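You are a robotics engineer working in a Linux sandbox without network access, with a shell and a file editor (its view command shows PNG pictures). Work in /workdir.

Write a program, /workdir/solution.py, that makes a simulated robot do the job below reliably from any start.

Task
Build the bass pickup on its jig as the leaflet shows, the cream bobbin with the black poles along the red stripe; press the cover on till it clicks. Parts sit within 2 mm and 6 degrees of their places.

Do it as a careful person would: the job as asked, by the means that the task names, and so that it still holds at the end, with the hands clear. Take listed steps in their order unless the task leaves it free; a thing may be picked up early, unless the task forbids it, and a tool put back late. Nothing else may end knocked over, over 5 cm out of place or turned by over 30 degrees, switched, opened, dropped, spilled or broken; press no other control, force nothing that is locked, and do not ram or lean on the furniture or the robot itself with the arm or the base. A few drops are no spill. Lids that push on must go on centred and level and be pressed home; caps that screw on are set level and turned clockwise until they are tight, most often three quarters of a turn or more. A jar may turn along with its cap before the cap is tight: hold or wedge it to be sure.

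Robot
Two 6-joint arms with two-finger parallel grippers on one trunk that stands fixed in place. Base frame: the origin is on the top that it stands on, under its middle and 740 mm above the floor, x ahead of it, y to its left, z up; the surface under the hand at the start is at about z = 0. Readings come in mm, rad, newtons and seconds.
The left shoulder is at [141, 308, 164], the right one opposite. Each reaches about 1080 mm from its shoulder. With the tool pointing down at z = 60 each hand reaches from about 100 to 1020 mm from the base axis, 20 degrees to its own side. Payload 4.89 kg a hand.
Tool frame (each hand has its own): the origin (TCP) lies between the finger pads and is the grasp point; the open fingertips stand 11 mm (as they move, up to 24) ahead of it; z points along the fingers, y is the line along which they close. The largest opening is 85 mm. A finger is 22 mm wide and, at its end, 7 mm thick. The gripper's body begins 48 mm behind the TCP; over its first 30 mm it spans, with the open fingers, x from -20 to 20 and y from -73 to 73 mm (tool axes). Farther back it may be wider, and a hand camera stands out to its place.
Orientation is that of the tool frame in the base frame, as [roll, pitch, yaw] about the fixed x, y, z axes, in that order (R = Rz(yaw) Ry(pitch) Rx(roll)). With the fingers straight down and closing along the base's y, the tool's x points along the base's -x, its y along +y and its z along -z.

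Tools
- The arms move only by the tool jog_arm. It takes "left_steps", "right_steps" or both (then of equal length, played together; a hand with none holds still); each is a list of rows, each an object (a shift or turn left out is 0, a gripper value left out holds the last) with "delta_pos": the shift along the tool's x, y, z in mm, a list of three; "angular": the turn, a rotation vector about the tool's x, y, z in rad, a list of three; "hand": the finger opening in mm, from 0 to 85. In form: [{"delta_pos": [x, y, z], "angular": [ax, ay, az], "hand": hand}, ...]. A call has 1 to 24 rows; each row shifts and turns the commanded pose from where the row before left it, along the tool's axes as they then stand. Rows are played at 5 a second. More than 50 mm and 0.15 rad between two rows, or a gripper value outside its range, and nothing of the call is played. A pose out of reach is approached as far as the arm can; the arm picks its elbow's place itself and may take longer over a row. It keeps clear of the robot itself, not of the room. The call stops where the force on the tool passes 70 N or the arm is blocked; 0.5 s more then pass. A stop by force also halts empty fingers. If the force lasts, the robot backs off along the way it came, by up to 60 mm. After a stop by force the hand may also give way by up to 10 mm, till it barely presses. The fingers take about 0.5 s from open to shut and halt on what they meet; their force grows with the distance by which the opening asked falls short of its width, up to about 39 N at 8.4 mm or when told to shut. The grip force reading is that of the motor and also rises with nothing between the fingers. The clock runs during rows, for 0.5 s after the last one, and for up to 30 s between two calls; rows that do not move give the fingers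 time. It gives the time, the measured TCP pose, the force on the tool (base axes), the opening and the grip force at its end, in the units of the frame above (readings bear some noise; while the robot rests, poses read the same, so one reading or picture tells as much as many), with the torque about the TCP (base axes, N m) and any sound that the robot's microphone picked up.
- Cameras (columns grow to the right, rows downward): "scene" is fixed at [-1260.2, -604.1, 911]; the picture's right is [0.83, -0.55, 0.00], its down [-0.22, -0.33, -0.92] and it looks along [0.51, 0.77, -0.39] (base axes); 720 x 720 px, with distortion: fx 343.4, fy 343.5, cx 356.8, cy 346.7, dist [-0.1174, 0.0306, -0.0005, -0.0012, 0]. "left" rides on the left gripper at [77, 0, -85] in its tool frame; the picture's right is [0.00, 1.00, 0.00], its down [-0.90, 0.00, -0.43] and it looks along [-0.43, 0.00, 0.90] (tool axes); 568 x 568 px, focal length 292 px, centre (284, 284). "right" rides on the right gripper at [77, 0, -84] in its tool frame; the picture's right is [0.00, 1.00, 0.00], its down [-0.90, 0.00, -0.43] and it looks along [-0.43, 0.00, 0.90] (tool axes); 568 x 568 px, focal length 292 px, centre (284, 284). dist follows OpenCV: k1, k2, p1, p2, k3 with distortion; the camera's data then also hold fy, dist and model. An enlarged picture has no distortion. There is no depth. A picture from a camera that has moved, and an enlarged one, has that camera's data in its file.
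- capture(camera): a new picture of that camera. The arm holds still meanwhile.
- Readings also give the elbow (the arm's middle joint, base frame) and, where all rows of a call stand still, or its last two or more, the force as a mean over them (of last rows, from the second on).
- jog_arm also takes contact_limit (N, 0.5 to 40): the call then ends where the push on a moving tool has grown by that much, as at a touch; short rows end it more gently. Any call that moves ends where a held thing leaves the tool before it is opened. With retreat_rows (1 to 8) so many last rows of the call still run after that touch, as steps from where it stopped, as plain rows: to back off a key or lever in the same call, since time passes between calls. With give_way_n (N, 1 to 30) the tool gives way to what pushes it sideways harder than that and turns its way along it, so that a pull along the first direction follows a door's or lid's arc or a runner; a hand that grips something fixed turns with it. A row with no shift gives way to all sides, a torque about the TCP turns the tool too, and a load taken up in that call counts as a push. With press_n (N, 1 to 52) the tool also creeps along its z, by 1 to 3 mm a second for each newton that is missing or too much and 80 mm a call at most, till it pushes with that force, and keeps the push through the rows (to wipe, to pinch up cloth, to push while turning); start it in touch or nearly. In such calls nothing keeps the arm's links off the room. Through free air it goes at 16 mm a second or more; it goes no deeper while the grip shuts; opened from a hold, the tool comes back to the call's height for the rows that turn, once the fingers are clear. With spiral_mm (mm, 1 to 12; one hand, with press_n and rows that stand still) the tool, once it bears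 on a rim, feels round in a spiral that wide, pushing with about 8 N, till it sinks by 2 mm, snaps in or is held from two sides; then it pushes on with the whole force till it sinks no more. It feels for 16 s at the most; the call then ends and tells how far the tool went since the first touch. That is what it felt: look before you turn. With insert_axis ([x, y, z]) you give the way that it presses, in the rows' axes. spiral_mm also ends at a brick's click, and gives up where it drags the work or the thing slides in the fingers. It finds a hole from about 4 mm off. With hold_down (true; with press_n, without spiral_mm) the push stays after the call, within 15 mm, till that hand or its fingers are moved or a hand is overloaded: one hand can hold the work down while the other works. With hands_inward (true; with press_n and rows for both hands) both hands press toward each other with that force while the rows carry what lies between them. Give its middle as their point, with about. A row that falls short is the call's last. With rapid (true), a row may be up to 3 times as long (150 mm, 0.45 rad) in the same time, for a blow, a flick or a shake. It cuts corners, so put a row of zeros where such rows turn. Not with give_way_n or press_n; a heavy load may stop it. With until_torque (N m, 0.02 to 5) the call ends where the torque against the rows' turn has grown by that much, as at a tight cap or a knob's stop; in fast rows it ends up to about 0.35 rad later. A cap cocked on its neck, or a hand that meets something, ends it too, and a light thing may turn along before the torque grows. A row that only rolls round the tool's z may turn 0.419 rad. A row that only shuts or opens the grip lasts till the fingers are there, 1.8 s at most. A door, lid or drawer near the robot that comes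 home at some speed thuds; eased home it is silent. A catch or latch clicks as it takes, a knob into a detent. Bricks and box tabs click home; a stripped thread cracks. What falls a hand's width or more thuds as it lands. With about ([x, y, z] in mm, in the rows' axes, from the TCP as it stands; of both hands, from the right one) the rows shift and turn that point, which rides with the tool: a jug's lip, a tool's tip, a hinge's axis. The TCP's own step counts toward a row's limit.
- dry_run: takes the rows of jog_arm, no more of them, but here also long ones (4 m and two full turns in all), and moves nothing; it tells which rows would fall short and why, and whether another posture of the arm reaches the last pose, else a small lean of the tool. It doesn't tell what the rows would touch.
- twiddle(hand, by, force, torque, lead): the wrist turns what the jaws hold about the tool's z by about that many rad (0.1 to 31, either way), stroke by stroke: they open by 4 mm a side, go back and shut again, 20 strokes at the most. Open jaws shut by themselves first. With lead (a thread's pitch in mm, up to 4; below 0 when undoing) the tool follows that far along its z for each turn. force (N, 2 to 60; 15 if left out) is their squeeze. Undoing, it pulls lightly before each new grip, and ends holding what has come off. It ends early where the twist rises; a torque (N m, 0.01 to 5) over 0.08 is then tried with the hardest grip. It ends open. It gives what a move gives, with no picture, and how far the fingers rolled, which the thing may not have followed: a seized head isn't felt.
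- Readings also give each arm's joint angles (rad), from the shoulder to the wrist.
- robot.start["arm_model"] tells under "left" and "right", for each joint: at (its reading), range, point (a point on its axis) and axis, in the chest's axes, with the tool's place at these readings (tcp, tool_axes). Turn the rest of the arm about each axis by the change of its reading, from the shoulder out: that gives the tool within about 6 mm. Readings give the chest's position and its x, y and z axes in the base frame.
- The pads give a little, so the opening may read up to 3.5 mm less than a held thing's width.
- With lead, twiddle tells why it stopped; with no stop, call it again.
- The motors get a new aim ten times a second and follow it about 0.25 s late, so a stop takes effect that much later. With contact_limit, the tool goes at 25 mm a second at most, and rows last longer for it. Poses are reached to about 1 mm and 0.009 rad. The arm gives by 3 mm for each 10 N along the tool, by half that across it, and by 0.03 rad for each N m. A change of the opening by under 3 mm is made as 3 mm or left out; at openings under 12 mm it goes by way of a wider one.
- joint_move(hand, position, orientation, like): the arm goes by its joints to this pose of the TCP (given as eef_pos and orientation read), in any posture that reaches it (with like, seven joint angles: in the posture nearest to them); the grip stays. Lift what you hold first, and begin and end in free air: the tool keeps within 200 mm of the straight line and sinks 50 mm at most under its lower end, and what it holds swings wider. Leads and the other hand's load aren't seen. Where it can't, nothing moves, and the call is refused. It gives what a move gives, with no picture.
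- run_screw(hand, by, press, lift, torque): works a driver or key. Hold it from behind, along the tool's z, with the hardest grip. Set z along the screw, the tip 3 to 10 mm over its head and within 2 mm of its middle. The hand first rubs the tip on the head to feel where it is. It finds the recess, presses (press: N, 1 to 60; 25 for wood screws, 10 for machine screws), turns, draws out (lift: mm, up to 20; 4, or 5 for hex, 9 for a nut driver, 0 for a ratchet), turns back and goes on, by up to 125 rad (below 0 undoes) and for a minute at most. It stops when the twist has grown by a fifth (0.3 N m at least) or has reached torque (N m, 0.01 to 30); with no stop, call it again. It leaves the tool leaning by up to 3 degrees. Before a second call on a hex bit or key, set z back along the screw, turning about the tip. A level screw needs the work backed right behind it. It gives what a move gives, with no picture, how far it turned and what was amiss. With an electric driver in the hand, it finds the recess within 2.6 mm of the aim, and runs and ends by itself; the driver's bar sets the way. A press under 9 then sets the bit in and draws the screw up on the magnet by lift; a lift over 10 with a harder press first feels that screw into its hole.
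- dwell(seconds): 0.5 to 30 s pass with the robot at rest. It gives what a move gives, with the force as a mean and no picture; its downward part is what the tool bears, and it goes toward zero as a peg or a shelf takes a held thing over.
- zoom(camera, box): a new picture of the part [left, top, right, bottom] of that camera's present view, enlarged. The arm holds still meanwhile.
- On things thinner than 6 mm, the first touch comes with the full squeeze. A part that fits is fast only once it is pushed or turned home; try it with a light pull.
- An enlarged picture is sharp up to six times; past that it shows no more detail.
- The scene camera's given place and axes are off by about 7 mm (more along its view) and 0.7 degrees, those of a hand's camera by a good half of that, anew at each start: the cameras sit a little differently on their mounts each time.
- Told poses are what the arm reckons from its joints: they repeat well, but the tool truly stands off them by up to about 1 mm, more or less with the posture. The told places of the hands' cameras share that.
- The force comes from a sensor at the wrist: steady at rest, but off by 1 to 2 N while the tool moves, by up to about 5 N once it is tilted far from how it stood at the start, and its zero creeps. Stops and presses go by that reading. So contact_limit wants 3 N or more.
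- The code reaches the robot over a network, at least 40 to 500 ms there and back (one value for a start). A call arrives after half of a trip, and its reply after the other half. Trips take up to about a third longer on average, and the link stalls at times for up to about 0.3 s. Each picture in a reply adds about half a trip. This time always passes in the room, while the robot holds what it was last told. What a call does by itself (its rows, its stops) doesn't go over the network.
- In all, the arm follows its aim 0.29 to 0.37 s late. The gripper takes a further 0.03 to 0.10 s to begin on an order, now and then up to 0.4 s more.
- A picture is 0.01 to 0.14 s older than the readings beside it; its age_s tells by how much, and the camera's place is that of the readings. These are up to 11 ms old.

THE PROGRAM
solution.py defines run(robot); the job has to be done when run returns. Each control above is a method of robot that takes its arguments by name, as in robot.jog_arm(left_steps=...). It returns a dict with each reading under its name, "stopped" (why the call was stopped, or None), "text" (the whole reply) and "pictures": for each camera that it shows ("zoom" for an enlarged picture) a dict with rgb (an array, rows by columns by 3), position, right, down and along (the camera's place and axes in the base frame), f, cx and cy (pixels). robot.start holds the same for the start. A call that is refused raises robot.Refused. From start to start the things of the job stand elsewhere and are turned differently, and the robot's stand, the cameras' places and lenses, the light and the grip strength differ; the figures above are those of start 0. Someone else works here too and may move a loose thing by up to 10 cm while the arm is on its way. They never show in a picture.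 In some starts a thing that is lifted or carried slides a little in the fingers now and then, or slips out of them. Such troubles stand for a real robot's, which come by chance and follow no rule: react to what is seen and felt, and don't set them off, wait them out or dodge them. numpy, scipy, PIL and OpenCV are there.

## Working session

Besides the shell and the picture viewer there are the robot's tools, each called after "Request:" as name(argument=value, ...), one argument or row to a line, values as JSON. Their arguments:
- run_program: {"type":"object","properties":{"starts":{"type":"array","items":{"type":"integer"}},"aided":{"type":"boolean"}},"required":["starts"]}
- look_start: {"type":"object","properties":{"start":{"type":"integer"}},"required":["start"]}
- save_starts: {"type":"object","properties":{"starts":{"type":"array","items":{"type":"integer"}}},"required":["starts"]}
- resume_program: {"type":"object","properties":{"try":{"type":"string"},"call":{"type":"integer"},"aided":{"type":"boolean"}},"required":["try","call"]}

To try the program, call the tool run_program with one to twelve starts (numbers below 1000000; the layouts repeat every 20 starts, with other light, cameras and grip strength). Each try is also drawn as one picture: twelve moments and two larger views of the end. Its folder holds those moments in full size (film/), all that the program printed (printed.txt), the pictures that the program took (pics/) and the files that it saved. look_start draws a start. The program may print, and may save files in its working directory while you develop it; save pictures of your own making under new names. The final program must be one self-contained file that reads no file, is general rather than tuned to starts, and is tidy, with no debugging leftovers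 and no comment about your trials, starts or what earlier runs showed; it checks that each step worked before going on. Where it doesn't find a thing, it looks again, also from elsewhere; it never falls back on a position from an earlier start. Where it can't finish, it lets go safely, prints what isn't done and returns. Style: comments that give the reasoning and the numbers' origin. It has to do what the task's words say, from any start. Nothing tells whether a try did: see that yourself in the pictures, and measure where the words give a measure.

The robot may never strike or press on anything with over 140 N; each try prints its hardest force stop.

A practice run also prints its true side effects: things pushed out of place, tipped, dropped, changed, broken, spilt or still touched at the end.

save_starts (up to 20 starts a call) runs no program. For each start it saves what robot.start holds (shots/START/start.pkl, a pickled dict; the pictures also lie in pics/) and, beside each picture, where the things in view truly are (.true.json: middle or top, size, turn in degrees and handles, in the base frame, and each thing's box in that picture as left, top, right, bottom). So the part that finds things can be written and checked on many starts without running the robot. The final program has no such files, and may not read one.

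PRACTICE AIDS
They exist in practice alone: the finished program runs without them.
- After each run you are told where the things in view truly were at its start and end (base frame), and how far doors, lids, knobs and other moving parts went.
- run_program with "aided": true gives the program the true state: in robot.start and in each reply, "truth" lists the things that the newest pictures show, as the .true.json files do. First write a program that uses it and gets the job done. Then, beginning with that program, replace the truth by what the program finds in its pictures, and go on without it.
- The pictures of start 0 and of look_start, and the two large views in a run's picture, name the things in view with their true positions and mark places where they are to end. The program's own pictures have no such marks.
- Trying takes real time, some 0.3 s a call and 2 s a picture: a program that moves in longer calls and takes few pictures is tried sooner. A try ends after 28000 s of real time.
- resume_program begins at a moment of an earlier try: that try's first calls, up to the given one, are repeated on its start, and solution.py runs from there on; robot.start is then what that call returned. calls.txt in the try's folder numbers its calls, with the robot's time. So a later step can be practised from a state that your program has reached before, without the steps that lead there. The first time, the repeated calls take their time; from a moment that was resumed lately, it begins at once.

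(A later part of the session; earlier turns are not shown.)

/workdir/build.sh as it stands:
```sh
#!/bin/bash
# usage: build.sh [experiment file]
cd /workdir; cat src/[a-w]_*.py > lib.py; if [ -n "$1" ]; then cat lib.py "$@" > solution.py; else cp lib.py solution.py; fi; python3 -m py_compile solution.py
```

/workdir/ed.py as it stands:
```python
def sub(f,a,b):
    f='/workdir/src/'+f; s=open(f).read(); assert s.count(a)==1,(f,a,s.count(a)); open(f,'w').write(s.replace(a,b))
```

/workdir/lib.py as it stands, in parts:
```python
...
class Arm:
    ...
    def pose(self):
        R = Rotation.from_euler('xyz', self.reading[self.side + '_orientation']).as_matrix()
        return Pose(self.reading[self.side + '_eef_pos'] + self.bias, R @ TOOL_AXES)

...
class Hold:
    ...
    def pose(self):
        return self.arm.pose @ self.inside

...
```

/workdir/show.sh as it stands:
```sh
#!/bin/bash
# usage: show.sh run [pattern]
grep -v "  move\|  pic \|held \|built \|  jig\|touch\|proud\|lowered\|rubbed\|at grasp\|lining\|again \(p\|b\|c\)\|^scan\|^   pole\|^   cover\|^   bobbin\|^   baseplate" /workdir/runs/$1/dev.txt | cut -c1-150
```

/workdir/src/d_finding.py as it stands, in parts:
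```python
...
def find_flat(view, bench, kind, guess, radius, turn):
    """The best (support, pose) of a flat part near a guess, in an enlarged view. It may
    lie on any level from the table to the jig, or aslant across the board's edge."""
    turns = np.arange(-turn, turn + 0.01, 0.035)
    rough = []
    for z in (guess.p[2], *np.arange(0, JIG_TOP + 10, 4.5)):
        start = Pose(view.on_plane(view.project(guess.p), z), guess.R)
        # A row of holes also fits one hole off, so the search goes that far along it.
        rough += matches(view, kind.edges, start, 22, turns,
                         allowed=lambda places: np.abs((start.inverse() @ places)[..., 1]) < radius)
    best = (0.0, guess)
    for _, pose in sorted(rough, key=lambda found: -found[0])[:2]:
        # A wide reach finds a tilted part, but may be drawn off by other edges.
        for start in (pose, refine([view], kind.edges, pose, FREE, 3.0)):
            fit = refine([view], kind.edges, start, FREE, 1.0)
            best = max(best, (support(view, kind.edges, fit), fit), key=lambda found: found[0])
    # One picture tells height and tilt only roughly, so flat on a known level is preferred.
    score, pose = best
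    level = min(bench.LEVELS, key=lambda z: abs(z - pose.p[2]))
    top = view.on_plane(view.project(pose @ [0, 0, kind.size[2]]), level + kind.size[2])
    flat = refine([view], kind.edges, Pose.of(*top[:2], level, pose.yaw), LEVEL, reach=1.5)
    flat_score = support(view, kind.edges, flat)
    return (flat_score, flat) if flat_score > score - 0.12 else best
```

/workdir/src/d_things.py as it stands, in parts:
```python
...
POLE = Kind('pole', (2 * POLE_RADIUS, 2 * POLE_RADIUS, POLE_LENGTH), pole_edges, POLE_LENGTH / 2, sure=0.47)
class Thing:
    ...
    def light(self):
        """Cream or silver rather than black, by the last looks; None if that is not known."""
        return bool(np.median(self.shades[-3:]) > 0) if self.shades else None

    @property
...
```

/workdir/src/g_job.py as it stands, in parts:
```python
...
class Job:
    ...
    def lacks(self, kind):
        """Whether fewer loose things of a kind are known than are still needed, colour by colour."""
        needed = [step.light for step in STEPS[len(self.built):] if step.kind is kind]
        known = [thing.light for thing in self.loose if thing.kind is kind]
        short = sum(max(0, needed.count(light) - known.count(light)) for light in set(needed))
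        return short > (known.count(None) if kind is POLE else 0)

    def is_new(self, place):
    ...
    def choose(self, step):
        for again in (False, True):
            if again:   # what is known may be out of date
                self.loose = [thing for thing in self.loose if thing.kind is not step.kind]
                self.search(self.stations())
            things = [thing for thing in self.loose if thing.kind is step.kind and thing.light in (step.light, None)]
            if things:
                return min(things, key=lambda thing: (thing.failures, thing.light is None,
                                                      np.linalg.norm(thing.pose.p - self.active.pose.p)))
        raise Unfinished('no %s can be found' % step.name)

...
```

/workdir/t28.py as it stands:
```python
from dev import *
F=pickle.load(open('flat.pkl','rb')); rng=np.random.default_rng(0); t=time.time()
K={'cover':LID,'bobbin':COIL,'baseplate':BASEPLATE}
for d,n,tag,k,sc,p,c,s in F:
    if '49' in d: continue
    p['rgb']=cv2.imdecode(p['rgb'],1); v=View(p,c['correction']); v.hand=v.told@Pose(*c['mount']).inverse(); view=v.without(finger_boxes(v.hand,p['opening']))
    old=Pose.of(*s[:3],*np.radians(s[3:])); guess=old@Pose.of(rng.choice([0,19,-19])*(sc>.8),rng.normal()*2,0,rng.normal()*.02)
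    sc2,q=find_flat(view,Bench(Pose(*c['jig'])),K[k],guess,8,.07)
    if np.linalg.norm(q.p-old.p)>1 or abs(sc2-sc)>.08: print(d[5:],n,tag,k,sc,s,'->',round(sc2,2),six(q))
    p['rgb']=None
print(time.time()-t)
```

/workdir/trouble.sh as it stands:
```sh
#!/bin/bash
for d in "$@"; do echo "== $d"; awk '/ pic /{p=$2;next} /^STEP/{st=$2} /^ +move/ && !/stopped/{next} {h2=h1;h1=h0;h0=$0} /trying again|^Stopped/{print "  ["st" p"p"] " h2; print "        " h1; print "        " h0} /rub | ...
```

```bash
cd /workdir && python3 - <<'E'
from ed import sub
sub('d_finding.py', "key=lambda found: -found[0])[:2]:\n        # A wide", "key=lambda found: -found[0])[:3]:\n        # A wide")
E
./build.sh x_dev.py; python3 t28.py | head -4; grep -v "  move\|  pic \|held \|built \|  jig\|touch\|proud\|lowered\|rubbed\|at grasp\|lining\|again \(p\|b\|c\)" runs/021_start53/dev.txt | cut -c1-130 | head -150
```

```text
017_start12 37 scan baseplate 0.56 [309.54  50.22  21.59  92.74   7.33   3.23] -> 0.66 [308.18  50.17  24.68  91.75   9.57   4.05]
017_start12 41 again baseplate 0.84 [308.87  50.96  22.48  92.19   8.76  17.  ] -> 0.71 [307.12  51.24  18.61  91.94   8.09  17.73]
017_start3 10 scan bobbin 0.62 [328.13 -34.93   9.    20.89  -0.    -0.01] -> 0.92 [345.85 -28.16   9.    20.85   0.01  -0.01]
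017_start3 11 scan bobbin 0.65 [363.65 -21.4    9.    20.93  -0.    -0.01] -> 0.92 [345.86 -28.17   9.    20.85   0.01  -0.01]
scan left [264.03 -29.06 390.     0.     0.     0.  ] ['cover', 'baseplate', 'bobbin', 'pole']
   cover 0.92 0.90 [ 309.25 -184.06    8.99   86.16    0.02    0.03]
   baseplate 0.49 0.94 [308.31 125.9   17.    90.18  -0.01   0.05]
   bobbin 0.91 0.95 [315.94 -83.99   9.   126.78  -0.01  -0.01]
   bobbin 0.67 0.94 [ 372.37 -244.95    8.99  102.64   -0.05    0.01]
scan left [264.03 120.94 260.     0.     0.     0.  ] ['pole']
   pole 0.76 0.85 [238.09  79.85  17.5   -0.    -0.     0.01] None
   pole 0.76 0.78 [105.26   9.41  17.5   -0.     0.    -0.01] 1.1202750205993652
   pole 0.68 0.82 [207.74 199.74  17.5    0.     0.     0.  ] 0.5005569458007812
   pole 0.66 0.84 [131.2   36.5   17.5   -0.     0.     0.01] 0.5223759412765503
   pole 0.61 0.82 [81.13 56.38  8.5  -0.    0.   -0.  ] 0.644791305065155
   pole 0.48 0.77 [ 261.77 -129.24   17.5     0.      0.01   -0.  ] 0.7723863124847412
   pole 0.44 0.24 [ 263.61 -113.15   17.5     0.      0.      0.  ] 0.9864293336868286
scan left [215.   180.   260.     0.    25.21   0.  ] ['pole']
   pole 0.35 0.26 [137.3   48.05  17.5    0.     0.    -0.  ] 0.9450701475143433
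   pole 0.31 0.19 [112.1   21.65  17.5   -0.    -0.    -0.  ] 1.0349268913269043
   pole 0.31 0.21 [ 189.51  158.57   21.75  -88.73   90.   -180.  ] 1.0839250087738037
   pole 0.30 0.25 [204.34 125.63  21.75   0.81  90.    -0.41] 1.0003911256790161
   pole 0.30 0.27 [141.27 158.16  21.75 -87.43  90.   179.92] 1.2037166357040405
   pole 0.30 0.18 [ 219.41 -147.     13.75 -134.78   90.    133.3 ] 0.7335297465324402
scan right [263.83 -29.2  390.     0.     0.     0.  ] ['pole']
scan right [ 263.83 -179.2   260.      0.      0.      0.  ] ['pole']
   pole 0.49 0.73 [ 280.1  -287.01    8.5    -0.      0.      0.  ] 1.0307883024215698
scan right [ 215.   -180.    260.      0.     25.21    0.  ] ['pole']
   pole 0.62 0.78 [ -19.81 -183.1     8.5    -0.      0.      0.  ] 0.8086374402046204
   pole 0.34 0.20 [ 134.73 -166.57   21.75   90.     90.      0.  ] 1.195554494857788
   pole 0.34 0.20 [ 134.67 -192.26   21.75   90.2    90.      0.  ] 1.2097276449203491
   pole 0.32 0.17 [  -4.09 -180.14    8.5     0.      0.     -0.  ] 0.8674876093864441
scan right [328.59  16.94 190.    34.38   0.     0.  ] ['pole']
   pole 0.31 0.19 [244.56  37.59  13.75 161.15  90.    82.31] 0.4359372556209564
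scan right [230.     0.   190.     8.59  25.21   0.  ] ['pole']
   pole 0.34 0.14 [  -2.92 -171.98    8.5     0.     -0.     -0.  ] 0.9046711325645447
   pole 0.34 0.16 [ 135.55 -184.26   21.75   90.82   90.      0.02] None
   pole 0.32 0.20 [113.39  14.22  17.5   -0.    -0.     0.  ] 0.8742958903312683
   pole 0.32 0.19 [138.27  40.25  17.5   -0.    -0.     0.  ] 0.9380249381065369
   pole 0.32 0.28 [204.61 129.81  21.75   1.33  90.    -0.27] 1.0183354616165161
scan right [ 328.59 -143.06  190.     34.38    0.      0.  ] ['pole']
scan right [ 230.   -160.    190.      8.59   25.21    0.  ] ['pole']
   pole 0.33 0.16 [  -2.44 -179.41    8.5    -0.     -0.      0.01] 0.8010374903678894
scan right [ 328.59 -303.06  190.     34.38    0.      0.  ] ['pole']
scan right [ 230.   -320.    190.      8.59   25.21    0.  ] ['pole']
   pole 0.32 0.18 [ 213.61 -188.11   13.75  175.73   90.     86.13] 0.7623125910758972
scan right [263.83 -29.2  390.     0.     0.     0.  ] ['pole']
scan right [ 263.83 -179.2   260.      0.      0.      0.  ] ['pole']
   pole 0.31 0.39 [  98.47 -244.97   13.75  -90.35   90.    179.81] 0.73830246925354
   pole 0.30 0.30 [  87.7    30.82   13.75  -57.39   90.   -147.45] 0.49332374334335327
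scan right [ 215.   -180.    260.      0.     25.21    0.  ] ['pole']
   pole 0.34 0.19 [ 134.72 -173.36   21.75  -85.73   90.   -175.28] 1.1969715356826782
   pole 0.33 0.31 [89.85 30.95 17.5  -0.    0.   -0.  ] 1.01640784740448
   pole 0.31 0.29 [203.95 120.21  21.75   1.28  90.    -0.67] 1.0206960439682007
   pole 0.30 0.25 [ 136.08 -149.84   21.75   90.     90.      0.  ] 1.172034502029419
scan right [328.59 143.06 190.   -34.38   0.     0.  ] ['pole']
   pole 0.43 0.34 [325.12 187.44  13.75  89.67  90.     0.66] 0.8565768003463745
   pole 0.34 0.19 [243.62  90.83  17.5    0.     0.    -0.  ] 0.9700537323951721
   pole 0.32 0.26 [298.22 187.5   13.75  89.67  90.     0.04] 0.8953733444213867
   pole 0.32 0.18 [239.57  35.54  13.75  -4.11  90.     0.65] None
   pole 0.32 0.21 [224.71 211.06   4.75  90.75  90.     0.04] 0.9344432950019836
   pole 0.30 0.35 [281.82 100.5   13.75  -0.79  90.    -0.06] None
scan right [230.   160.   190.    -8.59  25.21   0.  ] ['pole']
scan left [328.59 303.06 190.   -34.38   0.     0.  ] ['pole']
   pole 0.37 0.32 [328.02 177.23  13.75 158.33  89.99 159.95] 0.3849930465221405
scan left [230.   320.   190.    -8.59  25.21   0.  ] ['pole']
   pole 0.35 0.13 [136.81 492.13   4.75  21.29  90.    -0.14] 0.8809844851493835
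scan left [263.83 -29.2  390.     0.     0.     0.  ] ['pole']
scan left [263.83 120.8  260.     0.     0.     0.  ] ['pole']
   pole 0.40 0.24 [137.94  45.65  17.5   -0.    -0.    -0.  ] 0.9447951912879944
   pole 0.34 0.26 [204.12 124.17  21.75  -0.61  90.    -0.07] 0.9870811104774475
   pole 0.33 0.23 [113.6   20.61  17.5    0.    -0.01   0.  ] 1.0357038974761963
   pole 0.33 0.21 [171.69 -62.5   33.75  90.2   90.     0.12] None
   pole 0.33 0.20 [171.69 -40.09  33.75   8.14  90.   -82.05] None
   pole 0.32 0.28 [322.3  -51.53  13.75  39.27  90.    -0.58] 0.7769026160240173
   pole 0.31 0.35 [349.08 -87.39  13.75  39.53  90.    -0.16] 0.9185721278190613
   pole 0.30 0.20 [225.14 206.02   4.75  -0.21  90.    -0.09] 0.8898252248764038
scan left [215.   180.   260.     0.    25.21   0.  ] ['pole']
   pole 0.34 0.24 [137.57  48.    17.5    0.    -0.    -0.  ] 0.9740731716156006
   pole 0.32 0.26 [204.3  128.46  21.75   0.5   90.     0.82] 1.0059876441955566
STEP 0 baseplate 260.6
grasp left [308.33 125.89  40.42 -89.82   0.01  -0.05] 0.0
STEP 1 cream bobbin 314.0
grasp left [315.94 -84.    39.55 -53.22   0.01   0.01] 0.0
STEP 2 black bobbin 357.9
grasp right [ 372.38 -244.97   42.83  -77.36    0.05   -0.01] 0.0
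STEP 2 black bobbin 385.9
scan right [ 339.94 -160.49  190.      0.      0.      0.  ] ['bobbin', 'pole']
   bobbin 0.75 0.98 [ 365.76 -191.37    8.96   91.35   -0.02    0.03]
   pole 0.48 0.20 [ 244.19  -61.83   13.75 -132.24   90.    138.78] None
   pole 0.45 0.29 [239.95 -34.74  33.75  -0.01  90.     0.18] 1.2975356578826904
   pole 0.44 0.30 [ 240.3     0.75   33.75  178.84   90.   -179.93] 1.0284924507141113
   pole 0.44 0.22 [240.92 -13.8   33.75 178.97  90.   179.91] 1.1223288774490356
   pole 0.33 0.39 [ 283.87 -221.53   13.75   90.26   90.     -0.4 ] None
   pole 0.32 0.40 [ 282.58 -147.43   13.75   90.59   90.     -0.01] 1.9598443508148193
scan right [ 309.94 -130.49  190.     90.      0.      0.  ] ['pole']
   pole 0.36 0.38 [ 281.91 -146.54   13.75  -89.57   90.    179.85] 2.011906385421753
scan right [ 309.94 -190.49  190.    -90.      0.      0.  ] ['pole']
   pole 0.38 0.45 [ 286.38 -226.54   13.75 -179.19   90.    179.93] None
   pole 0.34 0.20 [ 268.41 -125.96   17.5    -0.     -0.     -0.  ] None
   pole 0.32 0.44 [ 282.01 -147.37   13.75  -89.3    89.99  179.94] 1.9501491785049438
scan right [328.66  16.94 190.    34.38   0.     0.  ] ['pole']
   pole 0.46 0.27 [240.73  -4.71  33.75 177.18  90.   179.96] 1.871588110923767
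   pole 0.46 0.26 [ 240.31    8.19   33.75 -179.93   90.   -179.79] 1.6549392938613892
   pole 0.46 0.19 [243.66 -22.49  13.75  80.74  90.    -9.16] None
   pole 0.43 0.25 [ 243.52  -46.82   13.75  -30.01   90.   -120.82] None
   pole 0.43 0.27 [243.67 -69.25  13.75 154.54  90.    64.68] None
scan right [230.     0.   190.     8.59  25.21   0.  ] ['pole']
   pole 0.35 0.13 [   2.32 -173.27    4.75   85.36   90.     69.02] 0.7470490336418152
   pole 0.34 0.23 [ 135.35 -168.35   21.75   90.     90.      0.  ] 1.1070905923843384
   pole 0.34 0.18 [138.34  40.36  17.5    0.     0.    -0.  ] 0.9344430565834045
   pole 0.32 0.21 [114.15  14.33  17.5   -0.    -0.    -0.  ] 0.8885541558265686
   pole 0.31 0.24 [ 204.86  122.36   21.75  178.34   90.   -179.54] 1.017940640449524
scan right [ 328.66 -143.06  190.     34.38    0.      0.  ] ['pole']
   pole 0.45 0.26 [ 240.17  -23.14   33.75 -179.03   90.   -179.81] 1.1395721435546875
   pole 0.45 0.25 [ 243.28  -29.31   13.75  -48.32   90.   -138.55] None
   pole 0.45 0.26 [ 243.41  -63.91   13.75  -58.35   90.   -150.35] None
   pole 0.36 0.43 [ 286.62 -225.13   13.75    0.79   90.      0.03] None
   pole 0.34 0.37 [ 282.49 -146.82   13.75  -89.46   90.   -180.  ] 1.9982560873031616
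scan right [ 230.   -160.    190.      8.59   25.21    0.  ] ['pole']
   pole 0.31 0.16 [   1.98 -176.18    4.75  -70.69   89.99  -88.78] 0.6112599968910217
scan right [ 328.66 -303.06  190.     34.38    0.      0.  ] ['pole']
   pole 0.42 0.31 [ 243.47  -49.1    13.75 -159.41   89.99  111.03] None
   pole 0.36 0.39 [ 281.33 -145.99   13.75   78.59   89.99  -11.47] 1.9325804710388184
   pole 0.30 0.11 [ 296.1  -270.91    4.75  -93.8    90.   -179.7 ] 1.0602021217346191
scan right [ 230.   -320.    190.      8.59   25.21    0.  ] ['pole']
   pole 0.34 0.12 [ 207.06 -191.74   21.75 -177.85   90.   -179.49] 1.010138988494873
   pole 0.30 0.07 [ 138.51 -182.78   21.75   -2.28   90.     -0.15] 0.9857805967330933
scan right [263.9  -29.03 390.     0.     0.     0.  ] ['pole']
scan right [ 263.9  -179.03  260.      0.      0.      0.  ] ['pole']
   pole 0.37 0.22 [ 165.9   -46.61   13.75 -168.32   90.    101.57] None
   pole 0.34 0.22 [165.85 -64.52  13.75 111.4   90.    21.74] None
   pole 0.31 0.29 [ 205.05 -149.39   21.75   90.37   90.      0.81] 1.367446780204773
   pole 0.30 0.20 [ 135.   -181.2    21.75  175.29   90.     85.23] 1.0619107484817505
scan right [ 215.   -180.    260.      0.     25.21    0.  ] ['pole']
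   pole 0.33 0.19 [ 134.63 -185.2    21.75   21.15   90.    -69.79] 1.073461651802063
   pole 0.32 0.20 [ 134.68 -189.32   21.75   -3.86   90.    -93.73] 1.148870825767517
   pole 0.31 0.20 [ 136.23 -213.58   21.75   90.     90.      0.  ] 1.2701753377914429
   pole 0.31 0.25 [204.63 123.39  21.75  -3.38  90.     0.09] 1.0041265487670898
   pole 0.30 0.13 [   1.88 -176.17    4.75  -85.76   90.   -106.35] 0.6509954929351807
scan right [328.66 143.06 190.   -34.38   0.     0.  ] ['pole']
   pole 0.43 0.34 [243.71 -10.75  13.75 124.69  90.    34.78] 0.4035644233226776
   pole 0.40 0.33 [243.66 -29.04  13.75  36.67  90.   -53.15] 0.4752030074596405
   pole 0.40 0.23 [ 278.34  150.35   13.75  -90.91   90.   -179.62] None
   pole 0.39 0.22 [303.28 150.76  13.75  88.65  90.    -0.11] None
   pole 0.38 0.29 [338.99 150.82  13.75  93.32  90.     2.54] None
   pole 0.38 0.25 [ 243.56  -65.29   13.75 -101.39   89.99  168.81] None
   pole 0.36 0.21 [243.51 -77.8   13.75  47.59  90.   -42.41] None
scan right [230.   160.   190.    -8.59  25.21   0.  ] ['pole']
   pole 0.31 0.24 [224.99 207.31   4.75  -0.06  90.    -0.08] 0.840242326259613
   pole 0.31 0.25 [204.48 127.03  21.75 177.69  90.   179.93] 0.9992078542709351
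scan left [328.66 303.06 190.   -34.38   0.     0.  ] ['pole']
   pole 0.30 0.40 [370.02 203.01   4.75 143.15  90.   142.7 ] 0.4596286416053772
scan left [230.   320.   190.    -8.59  25.21   0.  ] ['pole']
```

```bash
cd /workdir && python3 - <<'E'
from ed import sub
sub('d_things.py', """        \"\"\"Cream or silver rather than black, by the last looks; None if that is not known.\"\"\"
        return bool(np.median(self.shades[-3:]) > 0) if self.shades else None
""", """        \"\"\"Cream or silver rather than black, by the last and closest looks; None if that is not known.\"\"\"
        return bool(np.median(self.shades[1:][-3:] or self.shades) > 0) if self.shades else None

    def may_be(self, light):
        \"\"\"The first look is from afar, and may mistake the colour.\"\"\"
        return len(self.shades) < 2 or self.light == light
""")
sub('g_job.py', """        known = [thing.light for thing in self.loose if thing.kind is kind]
        short = sum(max(0, needed.count(light) - known.count(light)) for light in set(needed))
        return short > (known.count(None) if kind is POLE else 0)
""", """        known = [thing for thing in self.loose if thing.kind is kind]
        return len(known) < len(needed) or any(
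            sum(thing.may_be(light) for thing in known) < needed.count(light) for light in set(needed))
""")
sub('g_job.py', """            things = [thing for thing in self.loose if thing.kind is step.kind and thing.light in (step.light, None)]
            if things:
                return min(things, key=lambda thing: (thing.failures, thing.light is None,
                                                      np.linalg.norm(thing.pose.p - self.active.pose.p)))
""", """            things = [thing for thing in self.loose if thing.kind is step.kind and thing.may_be(step.light)]
            if things:
                return min(things, key=lambda thing: (
                    thing.light not in (step.light, None), thing.failures, thing.light is None,
                    np.linalg.norm(thing.pose.p - self.active.pose.p)))
""")
E
./build.sh x_dev.py; for d in runs/01[5-9]* runs/02[01]*; do [ -f $d/dev.txt ] && awk -v d=$d '/^STEP/{st=$2" "$3" "$4; n=0} /at grasp/{n=0} / move /{n++} /held /{n+=10} /left the tool.*again|slipped out|no longer|stay put/{print d, st, "moves",n, substr($0,1,60)}' $d/dev.txt; done
```

```text
runs/017_start0 6 silver pole moves 1 the pole is no longer where it was; trying again
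runs/017_start0 6 silver pole moves 2 the pole is no longer where it was; trying again
runs/017_start0 6 silver pole moves 2 the pole is no longer where it was; trying again
runs/017_start0 6 silver pole moves 2 the pole is no longer where it was; trying again
runs/017_start0 6 silver pole moves 3 the pole is no longer where it was; trying again
runs/017_start0 6 silver pole moves 3 the pole is no longer where it was; trying again
runs/017_start0 6 silver pole moves 2 the pole is no longer where it was; trying again
runs/017_start0 6 silver pole moves 2 Stopped: the pole is no longer where it was
runs/020_start41 1 cream bobbin moves 2 the bobbin is no longer where it was; trying again
runs/020_start50 4 silver pole moves 1 the pole is no longer where it was; trying again
runs/021_start47 0 baseplate 109.1 moves 22 stopped in row 10 (right hand): the held thing left the tool
runs/021_start47 11 cover 744.0 moves 4 the cover does not stay put; trying again
runs/021_start48 2 black bobbin moves 21 stopped in row 5 (left hand): the held thing left the tool; 
runs/021_start49 1 cream bobbin moves 124 stopped in row 11 (left hand): the held thing left the tool;
runs/021_start53 2 black bobbin moves 22 stopped in row 5 (right hand): the held thing left the tool;
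runs/021_start53 4 silver pole moves 2 the pole is no longer where it was; trying again
runs/021_start54 3 silver pole moves 2 the pole is no longer where it was; trying again
```

```bash
cd /workdir && for d in runs/01[1-9]* runs/02[01]*; do [ -f $d/dev.txt ] && awk -v d=$d '/^STEP/{st=$2" "$3" "$4} /at grasp/{n=0;h=0} / move /{n++} /  held /{h++} /^[a-z].*; trying again/ && !/no longer|not in its seat|other colour|will not go/{print d, st, "moves",n,"looks",h, substr($0,1,70)}' $d/dev.txt; done; grep -c "" runs/01[1-6]*/printed.txt | tail -20
```

```text
runs/017_start0 3 silver pole moves 9 looks 2 the pole is not as it looked from afar; trying again
runs/017_start0 6 silver pole moves 19 looks 2 there is no room to take the pole; trying again
runs/017_start0 6 silver pole moves 22 looks 2 the pole is not as it looked from afar; trying again
runs/017_start12 0 baseplate 118.7 moves 2 looks 0 the right arm was stopped on its way; trying again
runs/017_start12 4 silver pole moves 0 looks 0 the fingers missed the pole; trying again
runs/017_start3 7 black pole moves 1 looks 0 the right arm was stopped on its way; trying again
runs/017_start3 7 black pole moves 5 looks 0 there is no room to take the pole; trying again
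runs/020_start41 2 black bobbin moves 1 looks 0 the right arm was stopped on its way; trying again
runs/020_start41 3 silver pole moves 2 looks 0 the right arm was stopped on its way; trying again
runs/020_start42 2 black bobbin moves 1 looks 0 the right arm was stopped on its way; trying again
runs/020_start42 5 silver pole moves 10 looks 2 the left arm did not reach its goal; trying again
runs/020_start42 5 silver pole moves 11 looks 2 there is no room to take the pole; trying again
runs/020_start42 11 cover 701.1 moves 2 looks 0 the left arm was stopped on its way; trying again
runs/020_start51 1 cream bobbin moves 1 looks 0 the right arm was stopped on its way; trying again
runs/020_start51 2 black bobbin moves 0 looks 0 the fingers missed the bobbin; trying again
runs/021_start47 0 baseplate 109.1 moves 2 looks 0 stopped in row 10 (right hand): the held thing left the tool; the comm
runs/021_start47 11 cover 744.0 moves 11 looks 2 the cover does not stay put; trying again
runs/021_start48 2 black bobbin moves 1 looks 0 stopped in row 5 (left hand): the held thing left the tool; the comman
runs/021_start49 1 cream bobbin moves 24 looks 8 stopped in row 11 (left hand): the held thing left the tool; the comma
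runs/021_start53 2 black bobbin moves 2 looks 0 stopped in row 5 (right hand): the held thing left the tool; the comma
runs/011_start26/printed.txt:66
runs/012_start6/printed.txt:156
runs/013_start6/printed.txt:141
runs/014_start6/printed.txt:165
runs/015_start0/printed.txt:270
runs/015_start6/printed.txt:332
runs/016_start0/printed.txt:445
runs/016_start6/printed.txt:670
```

Request:
run_program(
  starts=[55,56,57,58,59,49],
  aided=true,
)

```text
start 55: the program ran to its end; ended at 719 s after 489 calls; force stops 0; side effects: none; picture: runs/023_start55/film.png
truly, at the start (base frame, mm): brass baseplate middle [410.0, 225.0, 22.0], turned -90.0 degrees; cream wound bobbin middle [401.0, 19.0, 16.0], turned 175.0 degrees; black pole piece middle [280.0, 273.0, 18.0], turned 39.0 degrees; black pole piece middle [297.0, 321.0, 9.0], turned 13.0 degrees; black wound bobbin middle [473.0, 36.0, 16.0], turned -87.0 degrees; silver pole piece middle [349.0, -214.0, 9.0], turned 5.0 degrees; silver pole piece middle [352.0, -181.0, 9.0], turned 98.0 degrees; pickup cover middle [444.0, -71.0, 14.0], turned -139.0 degrees; leaflet middle [608.0, 61.0, 133.0], turned -91.0 degrees; board wiper middle [850.0, 0.0, 75.0], turned -10.0 degrees; blue parts board middle [335.0, 70.0, 9.0], turned -90.0 degrees; pickup jig middle [305.0, 70.0, 23.0], turned -90.0 degrees; drum key middle [829.0, 399.0, 66.0], turned -70.0 degrees
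truly, at the end (base frame, mm): brass baseplate middle [306.0, 69.0, 34.0], turned -90.0 degrees; cream wound bobbin middle [294.0, 69.0, 39.0], turned -90.0 degrees; black pole piece middle [294.0, 41.0, 41.0], turned 124.0 degrees; black pole piece middle [294.0, 60.0, 41.0], turned -54.0 degrees; black pole piece middle [294.0, 79.0, 41.0], turned 91.0 degrees; black pole piece middle [294.0, 98.0, 41.0], turned 35.0 degrees; black wound bobbin middle [318.0, 69.0, 39.0], turned -90.0 degrees; silver pole piece middle [318.0, 79.0, 41.0], turned 55.0 degrees; silver pole piece middle [318.0, 41.0, 41.0], turned 80.0 degrees; silver pole piece middle [318.0, 98.0, 41.0], turned -93.0 degrees; silver pole piece middle [318.0, 60.0, 41.0], turned 55.0 degrees; pickup cover middle [306.0, 69.0, 43.0], turned 90.0 degrees
The pickup is built.

start 56: the program ran to its end; ended at 738 s after 545 calls; force stops 0; side effects: none; picture: runs/023_start56/film.png
truly, at the start (base frame, mm): brass baseplate middle [360.0, 175.0, 22.0], turned -90.0 degrees; cream wound bobbin middle [340.0, 20.0, 16.0], turned -93.0 degrees; black pole piece middle [316.0, 181.0, 18.0], turned 113.0 degrees; black pole piece middle [308.0, 143.0, 18.0], turned 54.0 degrees; black wound bobbin middle [388.0, -74.0, 16.0], turned 133.0 degrees; pickup cover middle [371.0, -176.0, 14.0], turned -89.0 degrees; leaflet middle [561.0, 33.0, 133.0], turned -89.0 degrees; board wiper middle [800.0, -50.0, 75.0], turned -10.0 degrees; drum tension gauge middle [810.0, 210.0, 112.0], turned -90.0 degrees; drum key middle [779.0, 349.0, 66.0], turned -70.0 degrees
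truly, at the end (base frame, mm): brass baseplate middle [256.0, 20.0, 34.0], turned -90.0 degrees; cream wound bobbin middle [244.0, 20.0, 39.0], turned -90.0 degrees; black pole piece middle [244.0, -8.0, 41.0], turned 34.0 degrees; black pole piece middle [244.0, 11.0, 41.0], turned 48.0 degrees; black pole piece middle [244.0, 49.0, 41.0], turned 147.0 degrees; black pole piece middle [244.0, 30.0, 41.0], turned -9.0 degrees; black wound bobbin middle [267.0, 20.0, 39.0], turned -90.0 degrees; silver pole piece middle [268.0, 49.0, 41.0], turned 71.0 degrees; silver pole piece middle [267.0, -8.0, 41.0], turned -10.0 degrees; silver pole piece middle [267.0, 11.0, 41.0], turned 179.0 degrees; silver pole piece middle [267.0, 30.0, 41.0], turned -85.0 degrees; pickup cover middle [256.0, 20.0, 43.0], turned -90.0 degrees
stopped in row 5 (right hand): the held thing left the tool; the commanded pose is now the measured one; trying again
the pole is no longer where it was; trying again
there is no room to take the pole; trying again
The pickup is built.

start 57: the program ran to its end; ended at 847 s after 585 calls; force stops 0; side effects: none; picture: runs/023_start57/film.png
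truly, at the start (base frame, mm): brass baseplate middle [360.0, 175.0, 22.0], turned -90.0 degrees; cream wound bobbin middle [340.0, 20.0, 16.0], turned -93.0 degrees; black pole piece middle [283.0, 119.0, 18.0], turned 109.0 degrees; black wound bobbin middle [406.0, 31.0, 16.0], turned 48.0 degrees; pickup cover middle [370.0, -95.0, 14.0], turned -120.0 degrees; leaflet middle [563.0, 20.0, 133.0], turned -92.0 degrees; board wiper middle [800.0, -50.0, 75.0], turned -10.0 degrees; drum key middle [779.0, 349.0, 66.0], turned -70.0 degrees; drum tension gauge middle [810.0, 210.0, 112.0], turned -90.0 degrees; blue parts board middle [285.0, 20.0, 9.0], turned -90.0 degrees; pickup jig middle [255.0, 20.0, 23.0], turned -90.0 degrees
truly, at the end (base frame, mm): brass baseplate middle [255.0, 20.0, 34.0], turned -90.0 degrees; cream wound bobbin middle [244.0, 20.0, 39.0], turned -90.0 degrees; black pole piece middle [244.0, 49.0, 41.0], turned 102.0 degrees; black pole piece middle [244.0, -8.0, 41.0], turned -79.0 degrees; black pole piece middle [244.0, 11.0, 41.0], turned 14.0 degrees; black pole piece middle [244.0, 30.0, 41.0], turned 150.0 degrees; black wound bobbin middle [267.0, 20.0, 39.0], turned -91.0 degrees; silver pole piece middle [267.0, 30.0, 41.0], turned 124.0 degrees; silver pole piece middle [267.0, -8.0, 41.0], turned 147.0 degrees; silver pole piece middle [267.0, 49.0, 41.0], turned 30.0 degrees; silver pole piece middle [267.0, 11.0, 41.0], turned -78.0 degrees; pickup cover middle [255.0, 20.0, 43.0], turned -91.0 degrees
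stopped in row 4 (right hand): the held thing left the tool; the commanded pose is now the measured one; trying again
the pole is no longer where it was; trying again
The pickup is built.

start 58: the program ran to its end; ended at 638 s after 452 calls; force stops 0; side effects: none; picture: runs/023_start58/film.png
truly, at the start (base frame, mm): brass baseplate middle [360.0, 175.0, 22.0], turned -90.0 degrees; cream wound bobbin middle [340.0, 20.0, 16.0], turned -93.0 degrees; black pole piece middle [406.0, 282.0, 9.0], turned 29.0 degrees; black wound bobbin middle [428.0, 36.0, 16.0], turned -93.0 degrees; pickup cover middle [404.0, -134.0, 14.0], turned -113.0 degrees; drum tension gauge middle [810.0, 210.0, 112.0], turned -90.0 degrees; leaflet middle [555.0, 20.0, 133.0], turned -90.0 degrees; drum key middle [779.0, 349.0, 66.0], turned -70.0 degrees; board wiper middle [800.0, -50.0, 75.0], turned -10.0 degrees
truly, at the end (base frame, mm): brass baseplate middle [255.0, 20.0, 34.0], turned -90.0 degrees; cream wound bobbin middle [244.0, 20.0, 39.0], turned -90.0 degrees; black pole piece middle [244.0, 29.0, 41.0], turned -79.0 degrees; black pole piece middle [244.0, -8.0, 41.0], turned -68.0 degrees; black pole piece middle [244.0, 49.0, 41.0], turned 143.0 degrees; black pole piece middle [244.0, 11.0, 41.0], turned -54.0 degrees; black wound bobbin middle [267.0, 20.0, 39.0], turned -90.0 degrees; silver pole piece middle [268.0, 10.0, 41.0], turned -168.0 degrees; silver pole piece middle [268.0, 49.0, 41.0], turned -59.0 degrees; silver pole piece middle [267.0, -9.0, 41.0], turned -170.0 degrees; silver pole piece middle [267.0, 30.0, 41.0], turned -12.0 degrees; pickup cover middle [255.0, 20.0, 43.0], turned -90.0 degrees
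the pole is no longer where it was; trying again
The pickup is built.

start 59: the program ran to its end; ended at 643 s after 446 calls; force stops 0; side effects: none; picture: runs/023_start59/film.png
truly, at the start (base frame, mm): brass baseplate middle [410.0, 175.0, 22.0], turned -90.0 degrees; cream wound bobbin middle [394.0, 58.0, 16.0], turned 76.0 degrees; black wound bobbin middle [443.0, -42.0, 16.0], turned 48.0 degrees; silver pole piece middle [358.0, -70.0, 18.0], turned 85.0 degrees; pickup cover middle [374.0, -187.0, 14.0], turned 104.0 degrees; drum key middle [829.0, 349.0, 66.0], turned -70.0 degrees; leaflet middle [603.0, 11.0, 133.0], turned -89.0 degrees; drum tension gauge middle [860.0, 210.0, 112.0], turned -90.0 degrees; board wiper middle [850.0, -50.0, 75.0], turned -10.0 degrees; blue parts board middle [335.0, 20.0, 9.0], turned -90.0 degrees; pickup jig middle [305.0, 20.0, 23.0], turned -90.0 degrees; glockenspiel middle [890.0, 650.0, 80.0], turned -90.0 degrees
truly, at the end (base frame, mm): brass baseplate middle [306.0, 19.0, 34.0], turned -90.0 degrees; cream wound bobbin middle [294.0, 19.0, 39.0], turned -90.0 degrees; black pole piece middle [294.0, -9.0, 41.0], turned 10.0 degrees; black pole piece middle [294.0, 10.0, 41.0], turned -101.0 degrees; black pole piece middle [294.0, 29.0, 41.0], turned -42.0 degrees; black pole piece middle [294.0, 48.0, 41.0], turned -162.0 degrees; black wound bobbin middle [318.0, 19.0, 39.0], turned -90.0 degrees; silver pole piece middle [318.0, 48.0, 41.0], turned 33.0 degrees; silver pole piece middle [318.0, 10.0, 41.0], turned -104.0 degrees; silver pole piece middle [318.0, -9.0, 41.0], turned 31.0 degrees; silver pole piece middle [318.0, 29.0, 41.0], turned 173.0 degrees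; pickup cover middle [306.0, 19.0, 43.0], turned 90.0 degrees
the pole is no longer where it was; trying again
The pickup is built.

start 49: the program ran to its end; ended at 582 s after 427 calls; force stops 0; side effects: none; picture: runs/023_start49/film.png
truly, at the start (base frame, mm): brass baseplate middle [410.0, 225.0, 22.0], turned -90.0 degrees; cream wound bobbin middle [390.0, 70.0, 16.0], turned -93.0 degrees; black pole piece middle [365.0, 197.0, 18.0], turned 160.0 degrees; black pole piece middle [407.0, 326.0, 9.0], turned 19.0 degrees; black wound bobbin middle [446.0, 22.0, 16.0], turned -100.0 degrees; pickup cover middle [440.0, -138.0, 14.0], turned 8.0 degrees; leaflet middle [609.0, 62.0, 133.0], turned -91.0 degrees; board wiper middle [850.0, 0.0, 75.0], turned -10.0 degrees; blue parts board middle [335.0, 70.0, 9.0], turned -90.0 degrees; pickup jig middle [305.0, 70.0, 23.0], turned -90.0 degrees; drum key middle [829.0, 399.0, 66.0], turned -70.0 degrees
truly, at the end (base frame, mm): brass baseplate middle [305.0, 69.0, 34.0], turned -90.0 degrees; cream wound bobbin middle [293.0, 69.0, 39.0], turned -90.0 degrees; black pole piece middle [293.0, 79.0, 41.0], turned 31.0 degrees; black pole piece middle [293.0, 41.0, 41.0], turned 95.0 degrees; black pole piece middle [293.0, 98.0, 41.0], turned 34.0 degrees; black pole piece middle [293.0, 60.0, 41.0], turned -77.0 degrees; black wound bobbin middle [317.0, 69.0, 39.0], turned -90.0 degrees; silver pole piece middle [317.0, 79.0, 41.0], turned -159.0 degrees; silver pole piece middle [317.0, 41.0, 41.0], turned 83.0 degrees; silver pole piece middle [316.0, 60.0, 41.0], turned 60.0 degrees; silver pole piece middle [316.0, 98.0, 41.0], turned 164.0 degrees; pickup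 cover middle [305.0, 69.0, 43.0], turned -90.0 degrees
this pole has the other colour; trying again
The pickup is built.
```

```bash
cd /workdir; ./trouble.sh runs/023*; for d in runs/023*; do echo $d; grep -A14 "touch" $d/dev.txt | tail -16 | grep "press\|touch\|proud"; done
```

```text
== runs/023_start49
== runs/023_start55
== runs/023_start56
== runs/023_start57
== runs/023_start58
== runs/023_start59
runs/023_start49
   touch 1.5
   press [303.79  70.42  71.97] [-0.6  0.   3.1] 38.0 False
   press [303.99  70.42  71.67] [-1.5  0.9  8.9] 38.4 False
   press [304.19  70.32  71.57] [-2.   1.7 11.3] 38.4 False
   press [304.09  70.42  71.57] [-0.7  1.2 13.7] 38.4 False
   press [304.39  70.32  71.47] [-1.2  1.6 16.9] 38.8 False
   press [303.89  70.32  70.57] [-0.9  4.8 19.2] 36.9 True
   press [304.69  70.52  70.67] [-2.1  3.9 22.3] 37.2 True
   proud 0.1 [1.0] True
runs/023_start55
   touch 1.3
   press [305.2   68.02  71.87] [0.1 2.  3.3] 38.1 False
   press [305.4   67.92  71.67] [-1.1  2.9  8.2] 38.4 False
   press [305.6   67.82  71.47] [-1.5  3.5 11.1] 38.8 False
   press [305.7   67.72  71.37] [-2.3  3.9 14.1] 39.1 False
   press [306.4   67.62  71.47] [-1.1  2.  18.7] 36.4 False
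   press [306.3   67.42  71.27] [ 0.   4.4 21.9] 36.4 False
   press [306.3   67.72  70.67] [-2.6  4.  22.9] 36.4 True
   press [306.4   67.72  70.57] [-3.2  3.7 27.6] 36.4 True
   proud 0.0 [0.9787234042553191] True
runs/023_start56
   touch 1.5
   press [256.21  21.45  71.97] [ 0.4 -0.5  3.3] 38.0 False
   press [256.31  21.25  71.77] [-0.6  0.6  8.7] 38.0 False
   press [256.41  21.15  71.67] [-1.2  1.3 11.6] 38.5 False
   press [256.21  21.25  71.57] [-0.4  0.  13.8] 38.5 False
   press [256.31  21.05  71.27] [-0.8  0.9 19. ] 38.7 False
   press [256.61  21.25  69.87] [-1.4  2.6 18. ] 40.0 True
   press [256.91  21.15  70.67] [-1.1  2.2 22.9] 35.1 True
   proud 0.1 [0.9787234042553191] True
runs/023_start57
   touch 1.3
   press [256.12  22.61  71.67] [-0.5 -0.5  2.9] 38.0 False
   press [256.22  22.41  71.57] [-1.1  0.2  8.1] 38.0 False
   press [256.02  22.21  71.47] [ 0.6  0.5 10.5] 38.5 False
   press [256.42  22.21  71.47] [-1.6 -1.4 13.1] 38.5 False
   press [256.52  21.91  71.27] [-2.3 -0.2 18.5] 38.7 False
   press [256.42  21.91  71.07] [-1.5  0.2 20.9] 38.7 False
   press [255.92  21.91  70.47] [-1.8  0.7 22. ] 38.7 True
   press [256.32  21.81  70.47] [-3.1  4.  24.3] 39.3 True
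   proud -0.1 [0.9574468085106383] True
runs/023_start58
   touch 1.5
   press [254.23  19.44  72.07] [ 0.5 -0.7  2.9] 38.1 False
   press [254.43  19.14  71.87] [0.2 0.1 8. ] 38.1 False
   press [254.33  19.04  71.77] [ 1.5 -0.7 10.2] 38.5 False
   press [254.23  18.94  71.67] [ 0.6 -0.3 13.1] 38.5 False
   press [254.43  18.94  71.47] [-0.1  0.7 18.1] 38.8 False
   press [255.03  19.24  71.17] [-0.2 -0.6 20.2] 39.2 False
   press [254.73  19.34  70.77] [-1.3  2.3 23.1] 36.8 True
   press [254.83  19.24  70.67] [-1.2  3.1 25.9] 37.1 True
   proud 0.1 [0.9787234042553191] True
runs/023_start59
   touch 1.2
   press [305.77  18.25  71.67] [-0.5  0.7  3.2] 38.0 False
   press [305.87  18.15  71.47] [-1.5  1.8  8.3] 38.5 False
   press [305.97  18.05  71.37] [-1.7  2.2 11.2] 38.5 False
   press [305.97  18.15  71.37] [-0.9  0.9 13.2] 38.5 False
   press [306.27  17.85  71.47] [-1.5  1.9 18.5] 38.8 False
   press [306.37  17.95  70.67] [-0.5  4.  18.3] 36.5 True
   press [306.67  17.95  70.57] [-1.   2.4 20.7] 36.8 True
   proud 0.0 [1.0] Trueawk: fatal: cannot open file `runs/runs/023_start49/dev.txt' for reading: No such file or directory
awk: fatal: cannot open file `runs/runs/023_start55/dev.txt' for reading: No such file or directory
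awk: fatal: cannot open file `runs/runs/023_start56/dev.txt' for reading: No such file or directory
awk: fatal: cannot open file `runs/runs/023_start57/dev.txt' for reading: No such file or directory
awk: fatal: cannot open file `runs/runs/023_start58/dev.txt' for reading: No such file or directory
awk: fatal: cannot open file `runs/runs/023_start59/dev.txt' for reading: No such file or directory
```

```bash
cd /workdir && ./trouble.sh $(ls runs | grep ^023) ; ./trouble.sh 021_start45 021_start48 021_start53
```

```text
== 023_start49
  [6 p65] grasp left [363.98 197.09  43.77 -22.5   -0.01   0.01] 0.0
           again pole 0.79 [363.37 196.94  17.5   -0.    -0.02  -0.  ] by [-0.62 -0.15 -0.  ] 0.3511638939380646
        this pole has the other colour; trying again
== 023_start55
  [1 p42]    lowered [ 0.1  -0.03  5.1 ] [-0.6  1.7  2.1] bottom 0.0 BLOCKED
== 023_start56
  [0 p34]    at grasp [-0.01 -0.01  0.04 -0.13 -0.19  0.09] [ 0.1 -0.2  0.8]
              move [0. 0. 0.] [0. 0. 0.] stopped in row 5 (right hand): the held thing left the tool; the commanded pose is now the measured one
        stopped in row 5 (right hand): the held thing left the tool; the commanded pose is now the measured one; trying again
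  [4 p62]    again pole 0.79 [ 320.56 -160.95   17.5     0.     -0.     -0.  ] by [ 0.98 -0.04  0.  ] 0.8658208250999451
           again pole 0.22 [ 323.6  -158.63   33.75  -86.52   90.   -177.64] by [ 3.04  2.32 16.25] None
        the pole is no longer where it was; trying again
  [6 p79]    proud -0.2 [0.8153846153846154, 0.9024390243902439] False
        STEP 6 silver pole 379.3
        there is no room to take the pole; trying again
== 023_start57
  [2 p47]    at grasp [ 0.28  0.25  0.09  0.07 -0.07 -0.02] [0.3 0.2 0.6]
              move [0. 0. 0.] [0. 0. 0.] stopped in row 4 (right hand): the held thing left the tool; the commanded pose is now the measured one
        stopped in row 4 (right hand): the held thing left the tool; the commanded pose is now the measured one; trying again
  [4 p63]    again pole 0.68 [ 60.65 117.2    8.5   -0.    -0.    -0.  ] by [-0.68 -1.27 -0.  ] None
           again pole 0.15 [ 70.92 118.97   8.5   -0.    -0.    -0.  ] by [10.27  1.77  0.  ] None
        the pole is no longer where it was; trying again
== 023_start58
  [4 p65] grasp right [422.4    8.9   43.77  45.    -0.    -0.  ] 0.0
           again pole 0.23 [ 432.82   29.87    4.75  -52.25   90.   -142.48] by [ 10.42  20.97 -12.75] 0.7636319398880005
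        the pole is no longer where it was; trying again
== 023_start59
  [2 p41]    lowered [-0.3   0.12  5.56] [-0.3 -0.2  3.3] bottom 3.2 BLOCKED
  [3 p45]    again pole 0.82 [233.81  36.39  17.5    0.     0.     0.01] by [-0.54 -0.36  0.  ] 0.9300925731658936
           again pole 0.07 [ 225.97   29.51   13.75  -46.88   90.   -179.87] by [-7.84 -6.89 -3.75] 1.0379875898361206
        the pole is no longer where it was; trying again
== 021_start45
  [6 p71] grasp left [340.57 208.36  43.77 -22.5   -0.     0.01] 0.0
           again pole 0.89 [340.49 208.01  17.5    0.    -0.01  -0.  ] by [-0.09 -0.35 -0.  ] 0.3214077651500702
        this pole has the other colour; trying again
== 021_start48
  [2 p41]    at grasp [-0.02  0.49 -0.42  0.29  0.11  0.09] [-0.8  0.8  0.5]
              move [0. 0. 0.] [0. 0. 0.] stopped in row 5 (left hand): the held thing left the tool; the commanded pose is now the measured one
        stopped in row 5 (left hand): the held thing left the tool; the commanded pose is now the measured one; trying again
== 021_start53
  [2 p114]    at grasp [-0.03  0.03 -0.01 -0.13  0.17  0.26] [ 0.2 -0.6  0.9]
              move [0. 0. 0.] [0. 0. 0.] stopped in row 5 (right hand): the held thing left the tool; the commanded pose is now the measured one
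        stopped in row 5 (right hand): the held thing left the tool; the commanded pose is now the measured one; trying again
  [4 p224]    again pole 0.77 [105.01  10.09  17.5    0.     0.02   0.01] by [-0.25  0.68  0.  ] 0.8922503590583801
           again pole 0.28 [  97.98   13.05   13.75  -85.31   90.   -175.7 ] by [-7.03  2.96 -3.75] 0.9148620963096619
        the pole is no longer where it was; trying again
  [5 p329] grasp right [293.95   1.19  43.77  45.     0.     0.  ] 0.0
           again pole 0.87 [294.66   1.48  17.5    0.    -0.     0.01] by [ 0.71  0.29 -0.  ] 0.2949397563934326
        this pole has the other colour; trying again
```

```bash
cd /workdir && ./show.sh 023_start56 | head -60; grep -A14 "no room" runs/023_start56/dev.txt | grep -v " move\| pic" | cut -c1-140;  grep "^   pole 0... 0.[5-9]" runs/023_start56/dev.txt
```

```text
   calibration [1. 1. 1. 1. 1.]
   calibration [1. 1. 1. 1. 1.]
   calibration [1. 1. 1. 1. 1.]
   calibration [1. 1. 1. 1. 1.]
STEP 0 baseplate 94.4
grasp right [360.64 159.9   40.42  90.11  -0.01   0.05] 4.0
STEP 0 baseplate 112.3
grasp right [360.08 156.85  40.46  90.77  -0.     0.02] 4.0
STEP 1 cream bobbin 160.9
grasp right [340.88  21.    39.54  87.13   0.    -0.  ] 0.0
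STEP 2 black bobbin 197.0
grasp right [388.99 -73.06  42.84 -46.46   0.02  -0.  ] 0.0
STEP 3 silver pole 238.5
grasp right [101.7   84.33  35.87  45.    14.91  -0.01] 12.6
aside [314.97 111.21  17.5   45.     0.     0.  ] [315.75 111.99  44.87  45.    14.88   0.  ]
grasp right [314.97 111.21  43.77  45.     0.     0.  ] 0.0
STEP 4 silver pole 296.3
grasp right [ 319.58 -160.91   43.77   22.5     0.01   -0.  ] 0.0
the pole is no longer where it was; trying again
STEP 4 silver pole 302.0
grasp right [288.94 -70.83  43.77  67.5    0.01   0.02] 0.0
STEP 5 silver pole 344.0
grasp right [ 162.35 -158.82   43.77   45.      0.02    0.01] 0.0
STEP 6 silver pole 379.3
there is no room to take the pole; trying again
STEP 6 silver pole 379.3
grasp right [ 293.15 -274.06   34.77   -0.      0.02   -0.01] 0.0
STEP 7 black pole 463.3
grasp left [214.94 270.08  34.73 112.5  -34.38  -0.01] 16.0
aside [314.97 111.21  17.5  112.5    0.     0.  ] [318.63 102.39  43.68 112.5  -34.6   -0.  ]
grasp left [314.97 111.21  43.77 -22.5    0.     0.  ] 0.0
STEP 8 black pole 540.3
grasp left [308.53 144.03  43.77 -22.5   -0.     0.01] 0.0
STEP 9 black pole 576.8
grasp left [316.49 182.05  43.77 -22.5   -0.01   0.  ] 0.0
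STEP 10 black pole 613.6
grasp left [ 139.07 -123.63   37.37 -112.5   -14.9     0.  ] 15.6
grasp left [ 138.06 -131.74   37.37 -112.5   -14.91    0.01] 15.6
aside [ 315.23  -68.79   17.5  -112.5     0.      0.  ] [ 315.43  -68.31   46.47 -112.5   -14.9     0.  ]
grasp left [315.23 -68.79  43.77 -45.     0.     0.  ] 0.0
grasp left [318.33 -60.24  43.77 -45.    -0.01  -0.  ] 0.0
STEP 11 cover 680.8
grasp left [ 372.22 -175.12   32.72  -88.85    0.01   -0.03] 0.0
   stop [-0.46 -0.06  1.39] [0.5 0.1 0.8]
   press [256.21  21.45  71.97] [ 0.4 -0.5  3.3] 38.0 False
   press [256.31  21.25  71.77] [-0.6  0.6  8.7] 38.0 False
   press [256.41  21.15  71.67] [-1.2  1.3 11.6] 38.5 False
   press [256.21  21.25  71.57] [-0.4  0.  13.8] 38.5 False
   press [256.31  21.05  71.27] [-0.8  0.9 19. ] 38.7 False
   press [256.61  21.25  69.87] [-1.4  2.6 18. ] 40.0 True
   press [256.91  21.15  70.67] [-1.1  2.2 22.9] 35.1 True
The pickup is built.
there is no room to take the pole; trying again
STEP 6 silver pole 379.3
scan right [ 230.   -152.84  190.      0.     25.21    0.  ] ['pole']
   pole 0.54 0.90 [ 138.85 -124.16    8.5     0.     -0.     -0.01] None
scan right [ 230.   -152.84  190.     22.5    25.21   -0.  ] ['pole']
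   pole 0.32 0.46 [ 149.57 -195.97   13.75  -90.04   90.   -179.95] 0.6679731607437134
   pole 0.82 0.89 [308.54 144.03  17.5   -0.    -0.01   0.  ] None
   pole 0.78 0.88 [316.49 182.05  17.5    0.    -0.01  -0.  ] None
   pole 0.71 0.91 [211.48 278.43   8.5   -0.    -0.     0.  ] 0.4880959391593933
   pole 0.60 0.85 [ 140.95 -133.58    8.5     0.      0.      0.01] 0.19021497666835785
   pole 0.32 0.72 [101.3   83.92   8.5   -0.     0.    -0.01] 1.0677978992462158
   pole 0.31 0.56 [ 139.69 -152.84    4.75  -88.53   89.99  179.91] 1.1284352540969849
   pole 0.80 0.84 [ 162.34 -158.82   17.5    -0.      0.02   -0.  ] 1.237303376197815
   pole 0.62 0.79 [ 319.58 -160.91   17.5     0.      0.     -0.01] 0.8742667436599731
   pole 0.66 0.79 [288.93 -70.83  17.5   -0.     0.02  -0.  ] 0.8433728218078613
   pole 0.54 0.90 [ 138.85 -124.16    8.5     0.     -0.     -0.01] None
   pole 0.45 0.72 [ 293.14 -274.07    8.5    -0.      0.02   -0.01] 0.9805518984794617
```

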